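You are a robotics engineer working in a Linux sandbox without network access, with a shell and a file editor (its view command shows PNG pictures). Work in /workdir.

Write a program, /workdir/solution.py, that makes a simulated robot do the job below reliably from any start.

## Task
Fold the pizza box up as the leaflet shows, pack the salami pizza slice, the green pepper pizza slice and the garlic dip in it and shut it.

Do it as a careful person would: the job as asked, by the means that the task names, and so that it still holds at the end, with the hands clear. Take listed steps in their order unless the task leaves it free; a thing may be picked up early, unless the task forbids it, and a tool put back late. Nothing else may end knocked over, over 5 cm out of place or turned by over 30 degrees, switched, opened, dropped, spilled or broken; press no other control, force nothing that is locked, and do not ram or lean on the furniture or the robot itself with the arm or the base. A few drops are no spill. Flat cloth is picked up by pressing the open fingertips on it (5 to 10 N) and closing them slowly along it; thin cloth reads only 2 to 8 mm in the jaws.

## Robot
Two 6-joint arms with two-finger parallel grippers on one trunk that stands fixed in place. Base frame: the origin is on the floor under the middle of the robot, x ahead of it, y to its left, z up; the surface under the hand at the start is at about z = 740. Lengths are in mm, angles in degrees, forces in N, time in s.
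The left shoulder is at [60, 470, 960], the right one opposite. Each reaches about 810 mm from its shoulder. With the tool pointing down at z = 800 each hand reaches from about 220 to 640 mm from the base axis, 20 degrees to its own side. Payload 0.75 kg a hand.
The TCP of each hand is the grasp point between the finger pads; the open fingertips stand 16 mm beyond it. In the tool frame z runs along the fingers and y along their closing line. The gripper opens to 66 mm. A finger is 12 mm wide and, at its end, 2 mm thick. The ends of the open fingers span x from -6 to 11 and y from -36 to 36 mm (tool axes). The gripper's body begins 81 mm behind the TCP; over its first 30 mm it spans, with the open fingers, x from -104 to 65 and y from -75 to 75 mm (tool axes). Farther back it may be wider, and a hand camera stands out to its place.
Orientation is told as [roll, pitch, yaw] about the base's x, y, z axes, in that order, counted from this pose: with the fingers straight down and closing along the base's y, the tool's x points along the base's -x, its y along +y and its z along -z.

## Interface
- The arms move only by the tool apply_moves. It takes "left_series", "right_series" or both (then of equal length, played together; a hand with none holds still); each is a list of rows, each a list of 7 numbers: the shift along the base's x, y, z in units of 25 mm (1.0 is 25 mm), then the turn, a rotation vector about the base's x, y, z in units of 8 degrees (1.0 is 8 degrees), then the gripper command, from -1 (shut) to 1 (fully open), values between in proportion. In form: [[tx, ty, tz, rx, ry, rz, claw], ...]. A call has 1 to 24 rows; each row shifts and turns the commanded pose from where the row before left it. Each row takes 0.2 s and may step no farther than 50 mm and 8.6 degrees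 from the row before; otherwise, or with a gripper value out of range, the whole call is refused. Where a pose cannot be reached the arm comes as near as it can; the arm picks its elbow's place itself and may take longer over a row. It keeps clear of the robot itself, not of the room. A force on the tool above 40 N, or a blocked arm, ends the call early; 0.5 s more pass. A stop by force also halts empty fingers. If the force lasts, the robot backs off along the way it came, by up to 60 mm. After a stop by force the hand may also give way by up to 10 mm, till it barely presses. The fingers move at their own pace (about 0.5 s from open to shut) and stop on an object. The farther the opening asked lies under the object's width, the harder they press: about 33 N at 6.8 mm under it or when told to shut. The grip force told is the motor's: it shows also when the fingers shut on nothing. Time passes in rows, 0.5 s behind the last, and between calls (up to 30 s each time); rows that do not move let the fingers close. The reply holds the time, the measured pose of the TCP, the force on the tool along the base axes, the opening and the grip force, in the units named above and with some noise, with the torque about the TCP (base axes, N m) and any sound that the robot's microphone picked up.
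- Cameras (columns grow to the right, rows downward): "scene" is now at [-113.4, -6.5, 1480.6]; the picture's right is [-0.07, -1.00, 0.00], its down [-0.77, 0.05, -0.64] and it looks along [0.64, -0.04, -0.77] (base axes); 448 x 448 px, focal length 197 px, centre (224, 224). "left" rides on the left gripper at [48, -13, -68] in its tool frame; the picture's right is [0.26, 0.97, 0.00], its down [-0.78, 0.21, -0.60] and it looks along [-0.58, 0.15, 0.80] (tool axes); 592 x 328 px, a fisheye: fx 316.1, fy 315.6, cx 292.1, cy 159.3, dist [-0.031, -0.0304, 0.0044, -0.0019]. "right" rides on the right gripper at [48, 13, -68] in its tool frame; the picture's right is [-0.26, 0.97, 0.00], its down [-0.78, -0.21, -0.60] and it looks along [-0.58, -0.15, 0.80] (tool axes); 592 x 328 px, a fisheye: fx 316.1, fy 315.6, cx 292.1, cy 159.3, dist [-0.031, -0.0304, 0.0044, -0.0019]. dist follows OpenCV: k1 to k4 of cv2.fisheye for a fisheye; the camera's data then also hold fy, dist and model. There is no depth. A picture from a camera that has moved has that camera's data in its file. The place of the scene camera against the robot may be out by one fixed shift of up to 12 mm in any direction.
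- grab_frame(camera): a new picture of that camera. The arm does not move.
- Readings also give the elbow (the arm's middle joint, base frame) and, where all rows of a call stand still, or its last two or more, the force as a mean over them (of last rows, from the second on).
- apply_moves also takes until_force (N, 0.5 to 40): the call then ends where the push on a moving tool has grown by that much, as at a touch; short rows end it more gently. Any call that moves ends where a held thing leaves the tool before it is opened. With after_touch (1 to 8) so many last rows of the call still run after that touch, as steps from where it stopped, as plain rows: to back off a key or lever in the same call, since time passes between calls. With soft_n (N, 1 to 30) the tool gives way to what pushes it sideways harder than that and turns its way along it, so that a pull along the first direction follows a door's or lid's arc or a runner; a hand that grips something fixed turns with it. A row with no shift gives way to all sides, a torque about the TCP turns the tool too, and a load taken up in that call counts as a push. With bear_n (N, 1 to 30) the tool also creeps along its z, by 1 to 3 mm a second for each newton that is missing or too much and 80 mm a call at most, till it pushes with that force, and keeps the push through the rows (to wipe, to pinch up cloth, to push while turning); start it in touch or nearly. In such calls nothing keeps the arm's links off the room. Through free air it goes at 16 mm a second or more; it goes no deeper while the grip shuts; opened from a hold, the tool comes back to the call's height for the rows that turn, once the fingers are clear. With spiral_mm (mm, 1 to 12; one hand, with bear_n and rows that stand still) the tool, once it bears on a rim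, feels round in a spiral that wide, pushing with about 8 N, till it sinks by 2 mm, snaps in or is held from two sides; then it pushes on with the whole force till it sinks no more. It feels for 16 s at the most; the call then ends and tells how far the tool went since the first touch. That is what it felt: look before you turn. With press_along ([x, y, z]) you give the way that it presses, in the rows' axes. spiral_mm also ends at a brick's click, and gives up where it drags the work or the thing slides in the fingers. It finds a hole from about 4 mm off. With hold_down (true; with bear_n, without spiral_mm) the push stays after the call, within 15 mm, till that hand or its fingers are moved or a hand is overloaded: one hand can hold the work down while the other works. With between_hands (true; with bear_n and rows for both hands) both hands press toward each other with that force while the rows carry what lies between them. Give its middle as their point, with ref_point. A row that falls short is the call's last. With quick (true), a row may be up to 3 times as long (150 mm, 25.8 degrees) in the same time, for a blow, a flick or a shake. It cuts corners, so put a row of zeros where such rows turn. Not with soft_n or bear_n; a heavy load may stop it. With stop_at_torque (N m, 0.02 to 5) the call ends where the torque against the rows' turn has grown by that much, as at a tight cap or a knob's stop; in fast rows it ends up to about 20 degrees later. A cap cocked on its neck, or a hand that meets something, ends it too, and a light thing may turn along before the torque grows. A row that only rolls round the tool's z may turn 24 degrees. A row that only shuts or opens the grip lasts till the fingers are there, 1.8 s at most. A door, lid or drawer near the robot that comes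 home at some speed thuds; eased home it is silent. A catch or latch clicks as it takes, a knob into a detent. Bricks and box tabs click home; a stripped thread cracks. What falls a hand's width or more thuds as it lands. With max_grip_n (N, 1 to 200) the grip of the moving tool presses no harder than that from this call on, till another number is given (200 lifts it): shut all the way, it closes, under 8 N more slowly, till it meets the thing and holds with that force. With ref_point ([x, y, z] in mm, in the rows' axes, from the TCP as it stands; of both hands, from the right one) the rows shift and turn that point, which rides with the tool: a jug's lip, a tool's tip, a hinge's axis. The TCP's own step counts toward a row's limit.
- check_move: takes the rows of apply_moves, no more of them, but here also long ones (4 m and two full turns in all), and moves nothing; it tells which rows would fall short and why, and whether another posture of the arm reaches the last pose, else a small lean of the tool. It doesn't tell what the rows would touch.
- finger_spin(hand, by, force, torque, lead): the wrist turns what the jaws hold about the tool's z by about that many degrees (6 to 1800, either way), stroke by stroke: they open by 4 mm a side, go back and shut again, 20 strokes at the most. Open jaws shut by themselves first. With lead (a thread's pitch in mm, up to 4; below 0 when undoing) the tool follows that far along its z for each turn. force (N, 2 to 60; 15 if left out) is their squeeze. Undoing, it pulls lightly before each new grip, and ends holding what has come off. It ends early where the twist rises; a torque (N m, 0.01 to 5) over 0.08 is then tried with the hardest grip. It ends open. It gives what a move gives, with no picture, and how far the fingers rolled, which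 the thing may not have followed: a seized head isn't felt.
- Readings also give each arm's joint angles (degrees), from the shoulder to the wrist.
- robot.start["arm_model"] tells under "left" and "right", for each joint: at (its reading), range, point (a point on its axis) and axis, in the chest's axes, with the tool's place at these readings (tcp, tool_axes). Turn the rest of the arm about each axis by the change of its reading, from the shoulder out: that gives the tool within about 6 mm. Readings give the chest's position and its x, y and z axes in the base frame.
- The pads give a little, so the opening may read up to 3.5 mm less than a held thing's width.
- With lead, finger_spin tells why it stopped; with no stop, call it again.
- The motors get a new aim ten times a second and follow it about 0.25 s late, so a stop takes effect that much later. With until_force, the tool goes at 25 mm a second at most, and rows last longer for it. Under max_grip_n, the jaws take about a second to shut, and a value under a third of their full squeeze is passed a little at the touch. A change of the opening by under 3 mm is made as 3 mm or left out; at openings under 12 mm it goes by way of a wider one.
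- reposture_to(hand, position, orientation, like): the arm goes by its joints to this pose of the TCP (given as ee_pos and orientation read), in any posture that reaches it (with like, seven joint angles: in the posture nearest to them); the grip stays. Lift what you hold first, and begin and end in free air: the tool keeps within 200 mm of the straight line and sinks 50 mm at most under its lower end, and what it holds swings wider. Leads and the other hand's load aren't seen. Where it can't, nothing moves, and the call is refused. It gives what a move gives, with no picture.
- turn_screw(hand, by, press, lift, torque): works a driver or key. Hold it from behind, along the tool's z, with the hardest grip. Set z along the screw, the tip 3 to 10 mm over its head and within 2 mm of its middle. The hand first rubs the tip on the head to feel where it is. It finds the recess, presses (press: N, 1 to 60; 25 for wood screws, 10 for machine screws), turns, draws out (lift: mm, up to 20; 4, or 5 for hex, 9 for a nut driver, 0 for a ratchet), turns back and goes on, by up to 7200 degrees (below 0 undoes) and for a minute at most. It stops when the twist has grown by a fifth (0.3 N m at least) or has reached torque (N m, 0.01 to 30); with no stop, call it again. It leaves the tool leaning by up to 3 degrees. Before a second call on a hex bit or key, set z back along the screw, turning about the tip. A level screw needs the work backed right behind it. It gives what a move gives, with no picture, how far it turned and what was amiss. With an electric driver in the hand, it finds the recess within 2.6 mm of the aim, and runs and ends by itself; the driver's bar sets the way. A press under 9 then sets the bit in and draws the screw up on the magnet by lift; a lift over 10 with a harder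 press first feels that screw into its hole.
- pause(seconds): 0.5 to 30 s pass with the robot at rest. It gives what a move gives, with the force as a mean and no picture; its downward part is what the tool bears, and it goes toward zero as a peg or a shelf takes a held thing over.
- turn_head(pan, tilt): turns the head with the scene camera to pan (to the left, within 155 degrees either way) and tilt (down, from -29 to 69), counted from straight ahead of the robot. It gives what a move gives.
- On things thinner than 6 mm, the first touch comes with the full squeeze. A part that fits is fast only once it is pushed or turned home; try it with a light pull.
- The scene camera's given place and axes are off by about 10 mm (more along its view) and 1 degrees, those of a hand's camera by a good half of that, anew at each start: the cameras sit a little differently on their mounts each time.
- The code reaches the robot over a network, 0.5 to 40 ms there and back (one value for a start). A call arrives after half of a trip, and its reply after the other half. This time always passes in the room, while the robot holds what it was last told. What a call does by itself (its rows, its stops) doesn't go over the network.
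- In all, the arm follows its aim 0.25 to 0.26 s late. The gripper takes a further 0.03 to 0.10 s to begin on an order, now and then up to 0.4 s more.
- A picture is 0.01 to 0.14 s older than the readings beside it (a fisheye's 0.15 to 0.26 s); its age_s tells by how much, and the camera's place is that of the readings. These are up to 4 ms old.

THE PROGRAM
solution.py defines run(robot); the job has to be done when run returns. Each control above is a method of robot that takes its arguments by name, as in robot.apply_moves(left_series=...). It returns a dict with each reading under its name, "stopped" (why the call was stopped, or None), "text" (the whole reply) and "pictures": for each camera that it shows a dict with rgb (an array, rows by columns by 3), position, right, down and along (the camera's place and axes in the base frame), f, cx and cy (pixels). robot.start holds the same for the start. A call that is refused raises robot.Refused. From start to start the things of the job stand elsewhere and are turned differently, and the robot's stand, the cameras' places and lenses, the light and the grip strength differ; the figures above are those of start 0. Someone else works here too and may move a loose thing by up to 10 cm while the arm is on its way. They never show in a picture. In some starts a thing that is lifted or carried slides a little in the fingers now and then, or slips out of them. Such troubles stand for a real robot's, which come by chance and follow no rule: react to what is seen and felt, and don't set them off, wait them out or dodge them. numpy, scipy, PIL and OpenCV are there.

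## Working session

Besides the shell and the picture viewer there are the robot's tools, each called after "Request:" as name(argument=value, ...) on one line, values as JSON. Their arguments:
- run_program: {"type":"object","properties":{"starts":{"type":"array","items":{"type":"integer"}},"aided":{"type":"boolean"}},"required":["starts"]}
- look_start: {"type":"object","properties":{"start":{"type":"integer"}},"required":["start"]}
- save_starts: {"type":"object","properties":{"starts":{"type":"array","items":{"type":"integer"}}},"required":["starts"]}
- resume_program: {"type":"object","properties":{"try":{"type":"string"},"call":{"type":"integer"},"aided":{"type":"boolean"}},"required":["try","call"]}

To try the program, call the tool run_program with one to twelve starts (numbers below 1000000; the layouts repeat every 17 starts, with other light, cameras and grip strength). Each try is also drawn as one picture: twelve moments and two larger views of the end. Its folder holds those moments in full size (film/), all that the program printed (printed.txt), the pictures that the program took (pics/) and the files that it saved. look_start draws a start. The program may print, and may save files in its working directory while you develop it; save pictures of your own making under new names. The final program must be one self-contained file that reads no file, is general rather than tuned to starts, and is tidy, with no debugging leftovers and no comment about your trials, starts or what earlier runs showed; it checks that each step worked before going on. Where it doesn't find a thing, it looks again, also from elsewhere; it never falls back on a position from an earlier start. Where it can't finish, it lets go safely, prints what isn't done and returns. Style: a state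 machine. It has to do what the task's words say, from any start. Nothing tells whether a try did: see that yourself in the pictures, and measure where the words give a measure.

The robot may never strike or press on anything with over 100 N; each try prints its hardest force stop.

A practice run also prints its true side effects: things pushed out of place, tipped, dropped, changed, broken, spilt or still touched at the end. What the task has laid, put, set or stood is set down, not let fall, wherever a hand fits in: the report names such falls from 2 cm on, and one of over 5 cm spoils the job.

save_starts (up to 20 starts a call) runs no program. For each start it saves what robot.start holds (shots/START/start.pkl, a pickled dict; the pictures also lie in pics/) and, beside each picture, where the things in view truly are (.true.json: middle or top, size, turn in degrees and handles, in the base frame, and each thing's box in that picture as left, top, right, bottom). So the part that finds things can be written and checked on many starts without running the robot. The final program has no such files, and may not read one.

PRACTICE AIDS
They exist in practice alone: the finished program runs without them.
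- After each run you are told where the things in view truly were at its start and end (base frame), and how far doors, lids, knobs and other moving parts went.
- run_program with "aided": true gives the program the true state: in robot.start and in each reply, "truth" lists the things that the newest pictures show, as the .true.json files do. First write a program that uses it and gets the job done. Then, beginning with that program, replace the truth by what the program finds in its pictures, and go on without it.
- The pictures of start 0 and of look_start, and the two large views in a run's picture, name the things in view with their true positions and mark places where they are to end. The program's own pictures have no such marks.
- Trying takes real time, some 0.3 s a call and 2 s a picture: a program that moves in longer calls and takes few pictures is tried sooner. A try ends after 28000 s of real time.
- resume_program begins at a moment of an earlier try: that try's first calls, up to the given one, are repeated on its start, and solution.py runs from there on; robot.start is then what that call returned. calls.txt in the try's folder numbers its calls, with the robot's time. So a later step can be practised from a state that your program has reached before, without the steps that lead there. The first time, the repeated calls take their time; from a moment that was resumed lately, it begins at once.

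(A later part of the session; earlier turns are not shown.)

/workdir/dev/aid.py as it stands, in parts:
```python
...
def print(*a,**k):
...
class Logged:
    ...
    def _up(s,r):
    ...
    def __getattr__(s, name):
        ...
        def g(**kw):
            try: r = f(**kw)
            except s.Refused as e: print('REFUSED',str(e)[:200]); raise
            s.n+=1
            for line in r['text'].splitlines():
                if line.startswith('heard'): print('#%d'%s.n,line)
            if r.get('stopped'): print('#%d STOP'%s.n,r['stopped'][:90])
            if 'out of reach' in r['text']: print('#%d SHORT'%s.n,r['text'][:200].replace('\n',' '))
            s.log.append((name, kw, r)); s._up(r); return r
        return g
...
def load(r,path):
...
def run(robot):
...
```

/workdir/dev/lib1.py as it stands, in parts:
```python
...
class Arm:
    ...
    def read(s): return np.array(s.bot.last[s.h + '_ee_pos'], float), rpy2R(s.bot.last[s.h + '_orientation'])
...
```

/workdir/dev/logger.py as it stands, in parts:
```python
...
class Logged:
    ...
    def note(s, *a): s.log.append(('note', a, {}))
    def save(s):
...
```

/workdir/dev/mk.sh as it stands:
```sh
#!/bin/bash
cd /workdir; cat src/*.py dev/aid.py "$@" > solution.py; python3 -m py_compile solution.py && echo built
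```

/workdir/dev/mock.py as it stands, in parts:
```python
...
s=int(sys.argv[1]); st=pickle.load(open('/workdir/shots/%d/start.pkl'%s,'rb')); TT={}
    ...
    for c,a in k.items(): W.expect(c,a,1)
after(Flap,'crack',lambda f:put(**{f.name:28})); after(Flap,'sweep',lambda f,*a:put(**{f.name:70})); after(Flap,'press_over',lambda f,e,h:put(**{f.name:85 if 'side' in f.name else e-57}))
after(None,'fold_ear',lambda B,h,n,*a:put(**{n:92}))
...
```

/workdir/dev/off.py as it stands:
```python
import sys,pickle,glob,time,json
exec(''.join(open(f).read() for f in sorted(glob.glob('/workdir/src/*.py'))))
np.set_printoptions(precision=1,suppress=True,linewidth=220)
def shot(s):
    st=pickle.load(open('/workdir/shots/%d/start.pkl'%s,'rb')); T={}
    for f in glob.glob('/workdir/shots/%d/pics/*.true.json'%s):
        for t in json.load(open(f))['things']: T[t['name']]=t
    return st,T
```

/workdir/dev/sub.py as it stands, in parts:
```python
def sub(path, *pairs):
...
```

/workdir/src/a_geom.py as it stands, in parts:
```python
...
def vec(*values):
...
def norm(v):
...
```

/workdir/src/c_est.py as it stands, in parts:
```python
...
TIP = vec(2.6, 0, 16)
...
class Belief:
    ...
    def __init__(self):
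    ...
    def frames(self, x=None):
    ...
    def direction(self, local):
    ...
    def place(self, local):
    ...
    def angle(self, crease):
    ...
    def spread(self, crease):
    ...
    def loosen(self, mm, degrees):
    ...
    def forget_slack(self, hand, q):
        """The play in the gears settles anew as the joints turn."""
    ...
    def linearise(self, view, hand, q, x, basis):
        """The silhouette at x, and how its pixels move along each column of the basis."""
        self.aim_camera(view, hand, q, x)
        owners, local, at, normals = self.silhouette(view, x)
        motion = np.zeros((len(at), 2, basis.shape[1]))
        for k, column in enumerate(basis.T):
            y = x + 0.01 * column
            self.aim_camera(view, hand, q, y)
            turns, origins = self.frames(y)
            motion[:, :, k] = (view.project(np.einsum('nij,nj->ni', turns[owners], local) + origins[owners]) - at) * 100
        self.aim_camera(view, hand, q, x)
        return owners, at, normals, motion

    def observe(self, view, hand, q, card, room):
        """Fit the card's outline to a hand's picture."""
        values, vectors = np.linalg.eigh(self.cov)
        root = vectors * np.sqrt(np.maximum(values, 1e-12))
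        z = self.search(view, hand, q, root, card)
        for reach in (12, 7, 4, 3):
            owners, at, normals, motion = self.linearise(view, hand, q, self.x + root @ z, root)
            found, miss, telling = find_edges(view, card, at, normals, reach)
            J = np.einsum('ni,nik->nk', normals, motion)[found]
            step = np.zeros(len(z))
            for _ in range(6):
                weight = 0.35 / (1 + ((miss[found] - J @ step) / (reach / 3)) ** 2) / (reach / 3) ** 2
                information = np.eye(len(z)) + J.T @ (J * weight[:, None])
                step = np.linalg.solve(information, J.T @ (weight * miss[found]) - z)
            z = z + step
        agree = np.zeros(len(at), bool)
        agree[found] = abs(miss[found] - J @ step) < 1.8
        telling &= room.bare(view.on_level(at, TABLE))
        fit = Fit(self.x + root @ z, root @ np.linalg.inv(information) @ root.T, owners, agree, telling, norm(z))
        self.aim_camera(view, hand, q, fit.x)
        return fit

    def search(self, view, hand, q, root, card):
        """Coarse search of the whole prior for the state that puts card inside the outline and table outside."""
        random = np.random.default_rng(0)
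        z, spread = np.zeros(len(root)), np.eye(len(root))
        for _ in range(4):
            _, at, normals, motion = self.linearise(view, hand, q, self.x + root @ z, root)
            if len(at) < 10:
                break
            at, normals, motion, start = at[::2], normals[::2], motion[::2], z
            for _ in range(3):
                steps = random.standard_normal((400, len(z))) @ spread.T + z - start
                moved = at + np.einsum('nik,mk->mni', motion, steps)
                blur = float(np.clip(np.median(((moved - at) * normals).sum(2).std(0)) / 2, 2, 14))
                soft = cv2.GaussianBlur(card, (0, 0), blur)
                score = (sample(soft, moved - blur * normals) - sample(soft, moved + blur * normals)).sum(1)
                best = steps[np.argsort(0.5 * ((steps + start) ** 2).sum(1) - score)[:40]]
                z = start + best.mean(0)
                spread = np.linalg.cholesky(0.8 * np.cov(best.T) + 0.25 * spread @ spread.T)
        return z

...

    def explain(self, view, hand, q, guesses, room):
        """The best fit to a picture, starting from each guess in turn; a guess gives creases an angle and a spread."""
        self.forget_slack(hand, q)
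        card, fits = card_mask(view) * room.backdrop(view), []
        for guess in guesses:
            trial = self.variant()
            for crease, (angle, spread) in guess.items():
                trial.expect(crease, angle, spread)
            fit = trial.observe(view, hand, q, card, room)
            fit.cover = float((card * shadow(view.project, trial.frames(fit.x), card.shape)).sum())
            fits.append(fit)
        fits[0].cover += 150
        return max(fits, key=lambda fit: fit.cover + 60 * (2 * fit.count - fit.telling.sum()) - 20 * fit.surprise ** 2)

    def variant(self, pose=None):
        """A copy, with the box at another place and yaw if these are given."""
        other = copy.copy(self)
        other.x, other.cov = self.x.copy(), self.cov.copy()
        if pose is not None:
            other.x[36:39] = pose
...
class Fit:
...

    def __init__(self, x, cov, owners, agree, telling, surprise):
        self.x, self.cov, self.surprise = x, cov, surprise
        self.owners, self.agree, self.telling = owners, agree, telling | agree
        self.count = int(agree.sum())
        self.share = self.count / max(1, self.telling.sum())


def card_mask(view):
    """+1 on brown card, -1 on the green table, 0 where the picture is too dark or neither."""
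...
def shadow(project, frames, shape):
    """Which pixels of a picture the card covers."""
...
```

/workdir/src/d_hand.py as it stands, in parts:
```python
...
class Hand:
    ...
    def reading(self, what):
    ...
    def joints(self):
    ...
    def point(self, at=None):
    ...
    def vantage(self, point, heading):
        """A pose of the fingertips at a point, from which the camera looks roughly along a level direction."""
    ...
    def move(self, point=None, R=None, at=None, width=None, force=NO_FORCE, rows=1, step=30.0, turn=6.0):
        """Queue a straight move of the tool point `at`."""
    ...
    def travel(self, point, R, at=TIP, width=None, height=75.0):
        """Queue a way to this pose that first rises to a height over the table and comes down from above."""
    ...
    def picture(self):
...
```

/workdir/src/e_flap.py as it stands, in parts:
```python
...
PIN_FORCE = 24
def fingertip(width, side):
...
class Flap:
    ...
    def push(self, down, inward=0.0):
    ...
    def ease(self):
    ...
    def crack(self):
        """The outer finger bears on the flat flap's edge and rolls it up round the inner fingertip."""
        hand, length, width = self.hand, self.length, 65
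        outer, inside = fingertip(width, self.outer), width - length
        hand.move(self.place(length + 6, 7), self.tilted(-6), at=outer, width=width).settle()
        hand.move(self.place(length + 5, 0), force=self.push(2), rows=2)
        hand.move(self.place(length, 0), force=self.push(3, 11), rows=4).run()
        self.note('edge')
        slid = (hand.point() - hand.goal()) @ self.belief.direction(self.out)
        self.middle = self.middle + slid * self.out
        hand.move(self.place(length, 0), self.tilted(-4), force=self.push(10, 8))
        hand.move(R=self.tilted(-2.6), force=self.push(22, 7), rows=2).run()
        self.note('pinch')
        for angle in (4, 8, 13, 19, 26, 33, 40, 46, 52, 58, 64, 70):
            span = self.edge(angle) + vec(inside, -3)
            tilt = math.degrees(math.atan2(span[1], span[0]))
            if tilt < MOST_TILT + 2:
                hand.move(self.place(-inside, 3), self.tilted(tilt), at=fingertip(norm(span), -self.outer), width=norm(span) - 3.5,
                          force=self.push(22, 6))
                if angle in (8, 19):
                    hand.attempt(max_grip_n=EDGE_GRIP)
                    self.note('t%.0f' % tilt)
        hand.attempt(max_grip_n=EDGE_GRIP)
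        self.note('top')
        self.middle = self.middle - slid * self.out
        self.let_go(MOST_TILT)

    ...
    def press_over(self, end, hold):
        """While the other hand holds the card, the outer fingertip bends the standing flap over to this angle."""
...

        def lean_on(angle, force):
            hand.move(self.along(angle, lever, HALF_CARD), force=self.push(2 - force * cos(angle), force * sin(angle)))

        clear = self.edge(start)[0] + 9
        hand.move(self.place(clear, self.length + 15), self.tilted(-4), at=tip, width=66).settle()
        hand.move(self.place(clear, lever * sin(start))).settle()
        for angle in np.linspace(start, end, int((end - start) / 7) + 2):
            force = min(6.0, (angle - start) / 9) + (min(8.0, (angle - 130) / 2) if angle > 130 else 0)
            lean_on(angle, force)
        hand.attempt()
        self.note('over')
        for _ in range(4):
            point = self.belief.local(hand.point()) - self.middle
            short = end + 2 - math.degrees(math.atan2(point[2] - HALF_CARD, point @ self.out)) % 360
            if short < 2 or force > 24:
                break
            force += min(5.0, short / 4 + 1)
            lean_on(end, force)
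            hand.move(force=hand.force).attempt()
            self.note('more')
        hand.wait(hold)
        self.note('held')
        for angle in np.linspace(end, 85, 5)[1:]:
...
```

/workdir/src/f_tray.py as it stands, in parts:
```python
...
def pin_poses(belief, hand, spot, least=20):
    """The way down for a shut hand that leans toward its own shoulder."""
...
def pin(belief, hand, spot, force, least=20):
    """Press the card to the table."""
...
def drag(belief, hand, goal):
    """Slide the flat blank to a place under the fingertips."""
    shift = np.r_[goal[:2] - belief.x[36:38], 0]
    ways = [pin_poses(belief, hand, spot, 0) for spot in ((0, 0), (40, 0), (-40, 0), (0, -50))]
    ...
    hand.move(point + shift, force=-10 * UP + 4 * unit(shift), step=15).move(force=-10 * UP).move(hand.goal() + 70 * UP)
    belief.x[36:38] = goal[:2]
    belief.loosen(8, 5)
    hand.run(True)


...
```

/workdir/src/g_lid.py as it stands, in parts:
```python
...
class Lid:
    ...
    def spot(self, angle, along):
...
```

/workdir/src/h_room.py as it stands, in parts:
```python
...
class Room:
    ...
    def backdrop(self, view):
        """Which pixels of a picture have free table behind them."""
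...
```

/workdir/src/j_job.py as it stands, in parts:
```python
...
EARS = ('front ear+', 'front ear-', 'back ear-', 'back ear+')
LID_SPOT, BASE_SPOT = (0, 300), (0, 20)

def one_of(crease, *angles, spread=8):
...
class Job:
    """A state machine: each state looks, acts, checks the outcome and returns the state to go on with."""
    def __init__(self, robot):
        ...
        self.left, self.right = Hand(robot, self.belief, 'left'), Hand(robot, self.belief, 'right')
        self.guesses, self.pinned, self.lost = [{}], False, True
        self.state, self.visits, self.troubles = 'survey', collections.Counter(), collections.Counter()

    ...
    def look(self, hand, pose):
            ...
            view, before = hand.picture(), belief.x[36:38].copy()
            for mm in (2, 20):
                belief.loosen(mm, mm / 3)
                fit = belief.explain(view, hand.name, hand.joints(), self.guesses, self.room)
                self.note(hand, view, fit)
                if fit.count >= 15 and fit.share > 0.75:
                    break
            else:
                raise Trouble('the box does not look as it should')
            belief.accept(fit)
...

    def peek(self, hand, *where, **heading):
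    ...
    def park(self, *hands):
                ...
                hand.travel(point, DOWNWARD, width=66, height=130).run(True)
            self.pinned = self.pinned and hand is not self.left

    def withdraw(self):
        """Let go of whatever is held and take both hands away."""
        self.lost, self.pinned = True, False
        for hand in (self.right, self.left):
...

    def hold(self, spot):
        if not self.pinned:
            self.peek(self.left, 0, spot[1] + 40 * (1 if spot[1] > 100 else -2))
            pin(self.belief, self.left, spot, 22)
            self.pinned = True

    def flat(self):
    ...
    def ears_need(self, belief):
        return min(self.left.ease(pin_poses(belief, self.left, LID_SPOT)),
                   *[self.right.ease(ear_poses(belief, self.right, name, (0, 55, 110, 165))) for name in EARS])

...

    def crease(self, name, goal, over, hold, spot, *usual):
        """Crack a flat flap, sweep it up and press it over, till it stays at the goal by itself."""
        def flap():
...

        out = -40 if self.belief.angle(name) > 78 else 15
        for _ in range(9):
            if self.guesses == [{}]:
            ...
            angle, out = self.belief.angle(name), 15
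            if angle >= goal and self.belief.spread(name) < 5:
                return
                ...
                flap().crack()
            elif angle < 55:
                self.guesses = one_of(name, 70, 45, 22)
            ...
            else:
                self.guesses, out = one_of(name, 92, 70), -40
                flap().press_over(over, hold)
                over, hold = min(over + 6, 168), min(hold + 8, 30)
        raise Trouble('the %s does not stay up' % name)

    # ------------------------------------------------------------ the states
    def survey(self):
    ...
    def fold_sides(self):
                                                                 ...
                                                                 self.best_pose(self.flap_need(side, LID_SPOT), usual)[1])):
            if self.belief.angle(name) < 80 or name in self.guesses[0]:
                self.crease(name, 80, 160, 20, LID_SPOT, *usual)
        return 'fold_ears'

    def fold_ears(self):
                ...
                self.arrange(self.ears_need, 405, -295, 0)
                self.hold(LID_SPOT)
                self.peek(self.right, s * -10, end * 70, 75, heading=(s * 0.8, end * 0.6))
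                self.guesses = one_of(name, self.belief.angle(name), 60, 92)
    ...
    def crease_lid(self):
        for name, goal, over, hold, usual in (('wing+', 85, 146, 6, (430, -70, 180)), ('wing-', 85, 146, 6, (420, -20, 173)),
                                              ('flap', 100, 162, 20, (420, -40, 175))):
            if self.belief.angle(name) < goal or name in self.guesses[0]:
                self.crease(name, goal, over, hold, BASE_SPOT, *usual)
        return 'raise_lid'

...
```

```bash
cd /workdir; python3 - <<'E'
exec(open('dev/sub.py').read())
sub('src/e_flap.py',
"""        hand.move(self.place(length, 0), force=self.push(3, 11), rows=4).run()
        self.note('edge')
        slid = (hand.point() - hand.goal()) @ self.belief.direction(self.out)
""","""        for down in (2, -4, -10):
            hand.move(self.place(length, 0), force=self.push(down, 9), rows=3).run()
            self.note('edge')
            gap = (hand.point() - hand.goal()) @ self.belief.direction(self.out)
            if gap < 2:
                break
        slid = min(gap, 0)
""",
"""at=fingertip(norm(span), -self.outer), width=norm(span) - 3.5,
                          force=self.push(22, 6))""","""at=fingertip(norm(span), -self.outer),
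                          width=norm(span) - 6 - tilt / 12, force=self.push(PIN_FORCE, 6))""",
"""            force = min(6.0, (angle - start) / 9) + (min(8.0, (angle - 130) / 2) if angle > 130 else 0)
""","""            force = min(6.0, (angle - start) / 9) + np.clip((angle - 130) / 3, 0, 6)
""",
"if short < 2 or force > 24:","if short < 2 or force > 18:")
sub('src/c_est.py',
"""            fit.cover = float((card * shadow(view.project, trial.frames(fit.x), card.shape)).sum())
            fits.append(fit)
        fits[0].cover += 150
        return max(fits, key=lambda fit: fit.cover + 60 * (2 * fit.count - fit.telling.sum()) - 20 * fit.surprise ** 2)
""","""            fit.score += float((card * shadow(view.project, trial.frames(fit.x), card.shape)).sum()) + (0 if fits else 150)
            fits.append(fit)
        return max(fits, key=lambda fit: fit.score)
""",
"""    def explain(self, view, hand, q, guesses, room):
        \"\"\"The best fit to a picture, starting from each guess in turn; a guess gives creases an angle and a spread.\"\"\"
        self.forget_slack(hand, q)
        card, fits = card_mask(view) * room.backdrop(view), []
        for guess in guesses:
            trial = self.variant()
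""","""    def explain(self, view, hand, q, guesses, room):
        \"\"\"The best fit to a picture; where the box does not fit at its place, it is sought farther off.\"\"\"
        self.forget_slack(hand, q)
        card, fits = card_mask(view) * room.backdrop(view), []
        for mm in (2, 10, 30):
            fits.append(self.best_guess(view, hand, q, card, room, guesses, mm))
            fits[-1].score -= 8 * mm
            best = max(fits, key=lambda fit: fit.score)
            if best.count >= 15 and best.share > 0.9 and best.surprise < 2.2:
                break
        return best

    def best_guess(self, view, hand, q, card, room, guesses, mm):
        \"\"\"The best fit, starting from each guess in turn; a guess gives creases an angle and a spread.\"\"\"
        fits = []
        for guess in guesses:
            trial = self.variant()
            trial.loosen(mm, mm / 3)
""",
"""        self.owners, self.agree, self.telling = owners, agree, telling | agree
        self.count = int(agree.sum())
        self.share = self.count / max(1, self.telling.sum())
""","""        self.count, doubts = int(agree.sum()), int((telling & ~agree).sum())
        self.share = self.count / max(1, self.count + doubts)
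        self.score = 60 * (self.count - doubts) - 20 * surprise ** 2
""","def __init__(self, x, cov, owners, agree, telling, surprise):","def __init__(self, x, cov, agree, telling, surprise):",
"@ root.T, owners, agree, telling, norm(z))","@ root.T, agree, telling, norm(z))",
"            owners, at, normals, motion = self.linearise(view, hand, q, self.x + root @ z, root)\n            found","            at, normals, motion = self.linearise(view, hand, q, self.x + root @ z, root)\n            found",
"        return owners, at, normals, motion","        return at, normals, motion",
"            _, at, normals, motion = self.linearise","            at, normals, motion = self.linearise")
sub('src/f_tray.py',
"""    belief.x[36:38] = goal[:2]
    belief.loosen(8, 5)
""","""    belief.x[36:38] += 0.8 * shift[:2]
    belief.loosen(8 + norm(shift) / 12, 5)
""")
sub('src/j_job.py',
"LID_SPOT, BASE_SPOT = (0, 300), (0, 20)","BASE_SPOT, LID_SPOT, LID_END = (0, 20), (0, 215), (0, 300)",
"""            for mm in (2, 20):
                belief.loosen(mm, mm / 3)
                fit = belief.explain(view, hand.name, hand.joints(), self.guesses, self.room)
                self.note(hand, view, fit)
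                if fit.count >= 15 and fit.share > 0.75:
                    break
            else:
""","""            fit = belief.explain(view, hand.name, hand.joints(), self.guesses, self.room)
            self.note(hand, view, fit)
            if fit.count < 15 or fit.share < 0.7:
""",
"self.guesses, self.pinned, self.lost = [{}], False, True","self.guesses, self.pinned, self.lost = [{}], None, True",
"            self.pinned = self.pinned and hand is not self.left\n","        if self.left in hands:\n            self.pinned = None\n",
"self.lost, self.pinned = True, False","self.lost, self.pinned = True, None",
"""        if not self.pinned:
            self.peek(self.left, 0, spot[1] + 40 * (1 if spot[1] > 100 else -2))
            pin(self.belief, self.left, spot, 22)
            self.pinned = True
""","""        if self.pinned != spot or norm(self.left.point(TIP) - self.belief.place(vec(*spot, 3))) > 25:
            self.peek(self.left, 0, 320 if spot[1] > 100 else -60)
            pin(self.belief, self.left, spot, 27)
            self.pinned = spot
""",
"    def crease(self, name, goal, over, hold, spot, *usual):","    def crease(self, name, goal, presses, spot, *usual):",
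"""        out = -40 if self.belief.angle(name) > 78 else 15
        for _ in range(9):""","""        out, presses = -40 if self.belief.angle(name) > 78 else 15, list(presses)
        for _ in range(14):""",
"            if angle >= goal and self.belief.spread(name) < 5:","            if angle >= goal - (0 if presses else 6) and self.belief.spread(name) < 5:",
"            elif angle < 55:","            elif angle < 62:",
"""            else:
                self.guesses, out = one_of(name, 92, 70), -40
                flap().press_over(over, hold)
                over, hold = min(over + 6, 168), min(hold + 8, 30)
""","""            elif presses:
                self.guesses, out = one_of(name, goal + 4, 70, 45), -40
                flap().press_over(*presses.pop(0))
            else:
                break
""",
"self.crease(name, 80, 160, 20, LID_SPOT, *usual)","self.crease(name, 82, [(141, 30), (142, 30), (142, 30)], LID_SPOT, *usual)",
"if self.belief.angle(name) < 80 or name in self.guesses[0]:","if self.belief.angle(name) < 76 or name in self.guesses[0]:",
"self.left.ease(pin_poses(belief, self.left, LID_SPOT)),\n                   *[self.right","self.left.ease(pin_poses(belief, self.left, LID_END)),\n                   *[self.right",
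"""                self.hold(LID_SPOT)
                self.peek(self.right, s * -10""","""                self.hold(LID_END)
                self.guesses = one_of(name, self.belief.angle(name), -35, spread=6)
                self.peek(self.right, s * -10""",
"""        for name, goal, over, hold, usual in (('wing+', 85, 146, 6, (430, -70, 180)), ('wing-', 85, 146, 6, (420, -20, 173)),
                                              ('flap', 100, 162, 20, (420, -40, 175))):
            if self.belief.angle(name) < goal or name in self.guesses[0]:
                self.crease(name, goal, over, hold, BASE_SPOT, *usual)
""","""        wing, flap = [(146, 8), (152, 15), (158, 25)], [(162, 25), (167, 30), (170, 30)]
        for name, goal, presses, usual in (('wing+', 87, wing, (430, -70, 180)), ('wing-', 87, wing, (420, -20, 173)),
                                           ('flap', 100, flap, (420, -40, 175))):
            if self.belief.angle(name) < goal - 6 or name in self.guesses[0]:
                self.crease(name, goal, presses, BASE_SPOT, *usual)
""")
sub('dev/aid.py',
"s.log.append((name, kw, r)); s._up(r); return r",
"q={k:v for k,v in r.items() if k not in('text','truth')}; q['truth']={k:{a:b for a,b in v.items() if a in('centre','yaw','now')} for k,v in (s._up(r) or s.now).items()}\n            if r.get('pictures'): q['pictures']={c:dict(p,rgb=cv2.imencode('.jpg',p['rgb'],[1,96,cv2.IMWRITE_JPEG_SAMPLING_FACTOR,0x111111])[1]) for c,p in r['pictures'].items()}\n            q['n']=s.n; s.log.append((name, kw, q)); return r")
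sub('dev/mock.py',"85 if 'side' in f.name else e-57","85 if 'side' in f.name else e-55")
E
cat >> dev/off.py <<'E'
def readlog(d):
    L=pickle.load(open(d if d.endswith('pkl') else '/workdir/runs/%s/log.pkl'%d,'rb'))
    for name,kw,r in L:
        for p in (r.get('pictures') or {}).values():
            if p['rgb'].ndim<3: p['rgb']=cv2.imdecode(p['rgb'],1)
    return L
E
dev/mk.sh; (python3 dev/mock.py 0 100000 | grep -v look | cut -c1-70) 2>&1 | tail -22
```

```text
built
== survey CK 0 t=0 539,-265,741 y5 t0 
== fold_sides CK 13 t=19 539,-265,741 y5 t0 
== crease side+ CK 13 t=19 539,-265,741 y5 t0 
== crease side- CK 94 t=177 424,-288,741 y-7 t0 si+=85
== fold_ears CK 159 t=313 499,-288,741 y17 t0 si+=85 si-=85
== raise_front CK 241 t=511 409,-298,741 y1 t0 si+=85 fe+=92 be+=92 si
== roll_front CK 284 t=600 439,-93,741 y166 t0 fr=33 to=33 si+=85 fe+=
== lock_front CK 296 t=623 439,-93,741 y166 t0 fr=90 to=80 in=100 si+=
#300 heard: click, click
== crease_lid CK 301 t=638 439,-93,741 y166 t0 fr=90 to=88 in=92 si+=9
== crease wing+ CK 301 t=638 439,-93,741 y166 t0 fr=90 to=88 in=92 si+
== crease wing- CK 363 t=738 419,-73,741 y197 t0 fr=90 to=88 in=92 si+
== crease flap CK 427 t=846 424,-23,741 y174 t0 fr=90 to=88 in=92 si+=
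== raise_lid CK 478 t=948 424,-23,741 y174 t0 fr=90 to=88 in=92 fl=107
== raise_lid CK 510 t=1011 404,17,741 y181 t0 fr=90 to=88 in=92 ba=14 
== pack CK 528 t=1054 404,17,741 y181 t0 fr=90 to=88 in=92 ba=42 fl=10
== shut CK 528 t=1054 404,17,741 y181 t0 fr=90 to=88 in=92 ba=42 fl=10
END t=1137 real=51 404,17,741 y181 t0 fr=90 to=88 in=92 ba=88 li=90 fl
```

```bash
cd /workdir; python3 - <<'E'
exec(open('dev/off.py').read())
from PIL import Image
L=readlog('057_start32'); k=0; keep=[]
for i,(name,kw,r) in enumerate(L):
    if name=='note' and kw[0]=='food':
        g=L[i-1][2]; Image.fromarray(g['pictures']['left']['rgb']).save('/tmp/f%d.png'%k); k+=1; keep.append((kw,g))
pickle.dump(keep,open('dev/food32.pkl','wb')); print(k)
for t in keep[0][1]['truth']['things'] if isinstance(keep[0][1]['truth'],dict) else keep[0][1]['truth']:
    if 'box' not in t['name']: print(t)
E
python3 dev/mont.py 3 0.9 /tmp/f[0-6].png
```

```text
7
{'name': 'salami pizza slice', 'centre': [542.0, 240.0, 761.0], 'size': [115.0, 56.0, 18.0], 'yaw': -90.0, 'tilt': 0, 'foot_top_z': [752.0, 770.0]}
{'name': 'green pepper pizza slice', 'centre': [455.0, 239.0, 761.0], 'size': [115.0, 56.0, 18.0], 'yaw': 90.0, 'tilt': 0, 'foot_top_z': [752.0, 770.0]}
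{'name': 'garlic dip', 'centre': [360.0, 240.0, 764.0], 'size': [51.0, 51.0, 24.0], 'yaw': -90.0, 'tilt': 0, 'foot_top_z': [752.0, 776.0]}
{'name': 'pizza serving board', 'centre': [450.0, 240.0, 746.0], 'size': [170.0, 280.0, 12.0], 'yaw': -90.0, 'tilt': 0, 'foot_top_z': [740.0, 752.0]}
```

View /tmp/a.png

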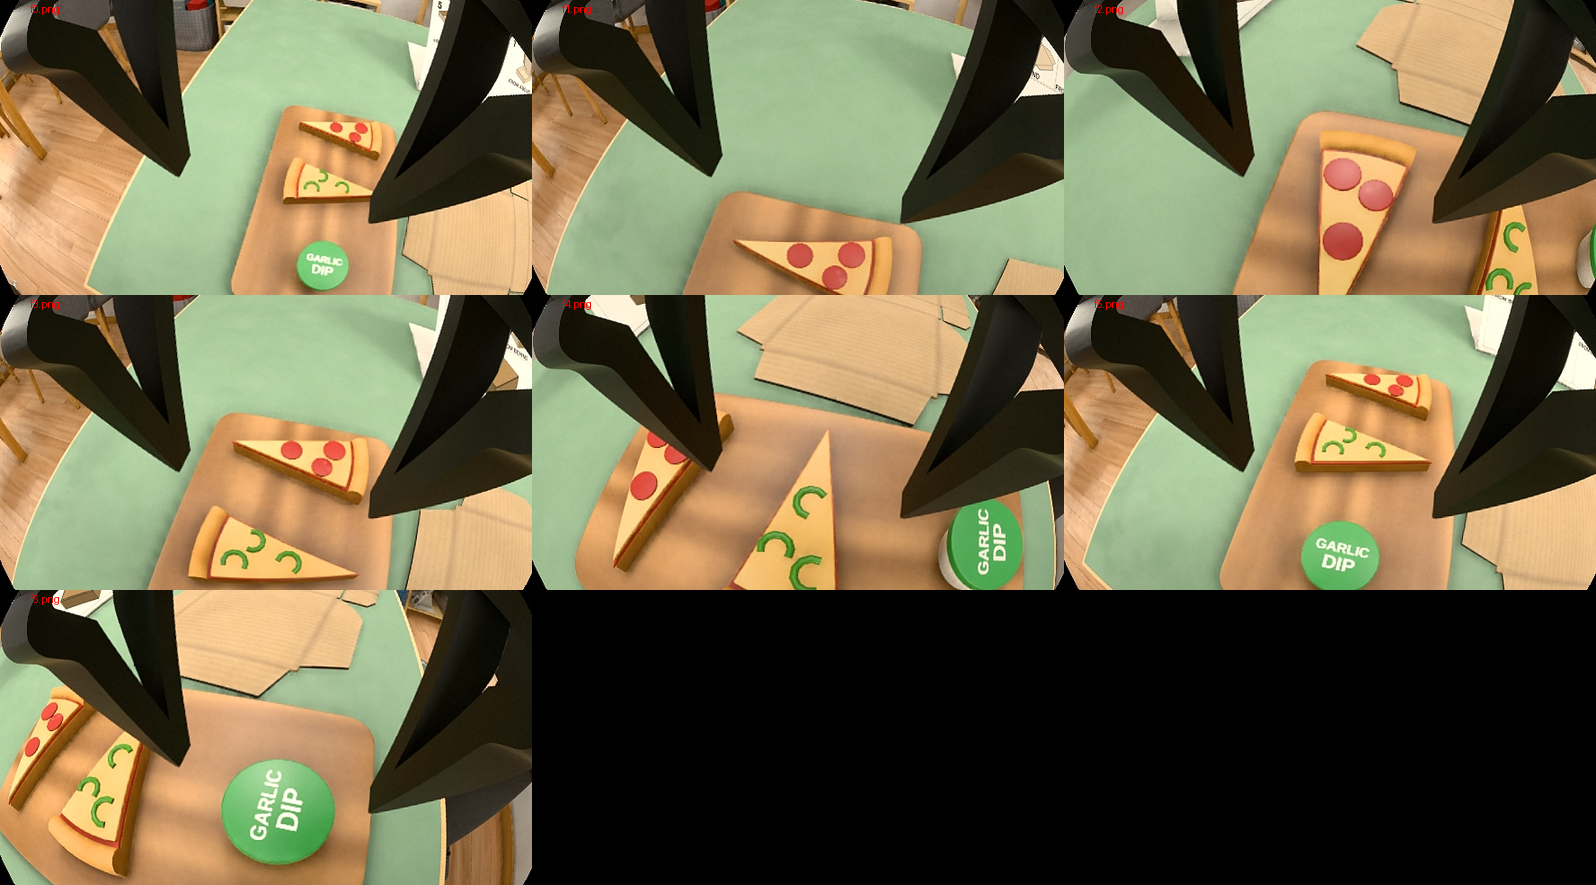

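```bash
cd /workdir; cat > dev/e46.py <<'E'
def main(r):
    J=Job(r); J.state=J.survey(); L=J.left; J.park(J.right); J.peek(L,0,300)
    def snap(n): v=L.picture(); r.log.append(('note',('food',n,v.place,v.axes),{}))
    L.travel(*L.vantage(vec(330,320,960),vec(1,0,0))).run(True); snap('all')
    for n in ('salami pizza slice','green pepper pizza slice','garlic dip'):
        p=vec(*r.T[n]['centre'])
        try: L.travel(*L.vantage(vec(max(p[0],275),p[1]+55,p[2]+65),vec(0,-1,0))).run(True); snap(n)
        except Trouble as e: print(e)
    p=np.array(L.reading('ee_pos'))
    if p[0]<290:
      for x in (255,250,245,240,230,215):
        try: print('CHK',x,r._r.check_move(left_series=[[(x-p[0])/25,-2.2,(780-p[2])/25,0,0,0,1]])['text'][:160].replace('\n',' '))
        except r.Refused as e: print('CHK',x,'ref',str(e)[:160])
        r.n+=1
    J.run()
E
dev/mk.sh dev/e46.py; (python3 dev/mock.py 8 100000 | grep -v look | cut -c1-70) 2>&1 | tail -3
```

```text
built

END t=25 real=2 339,-186,741 y22 t0 
```

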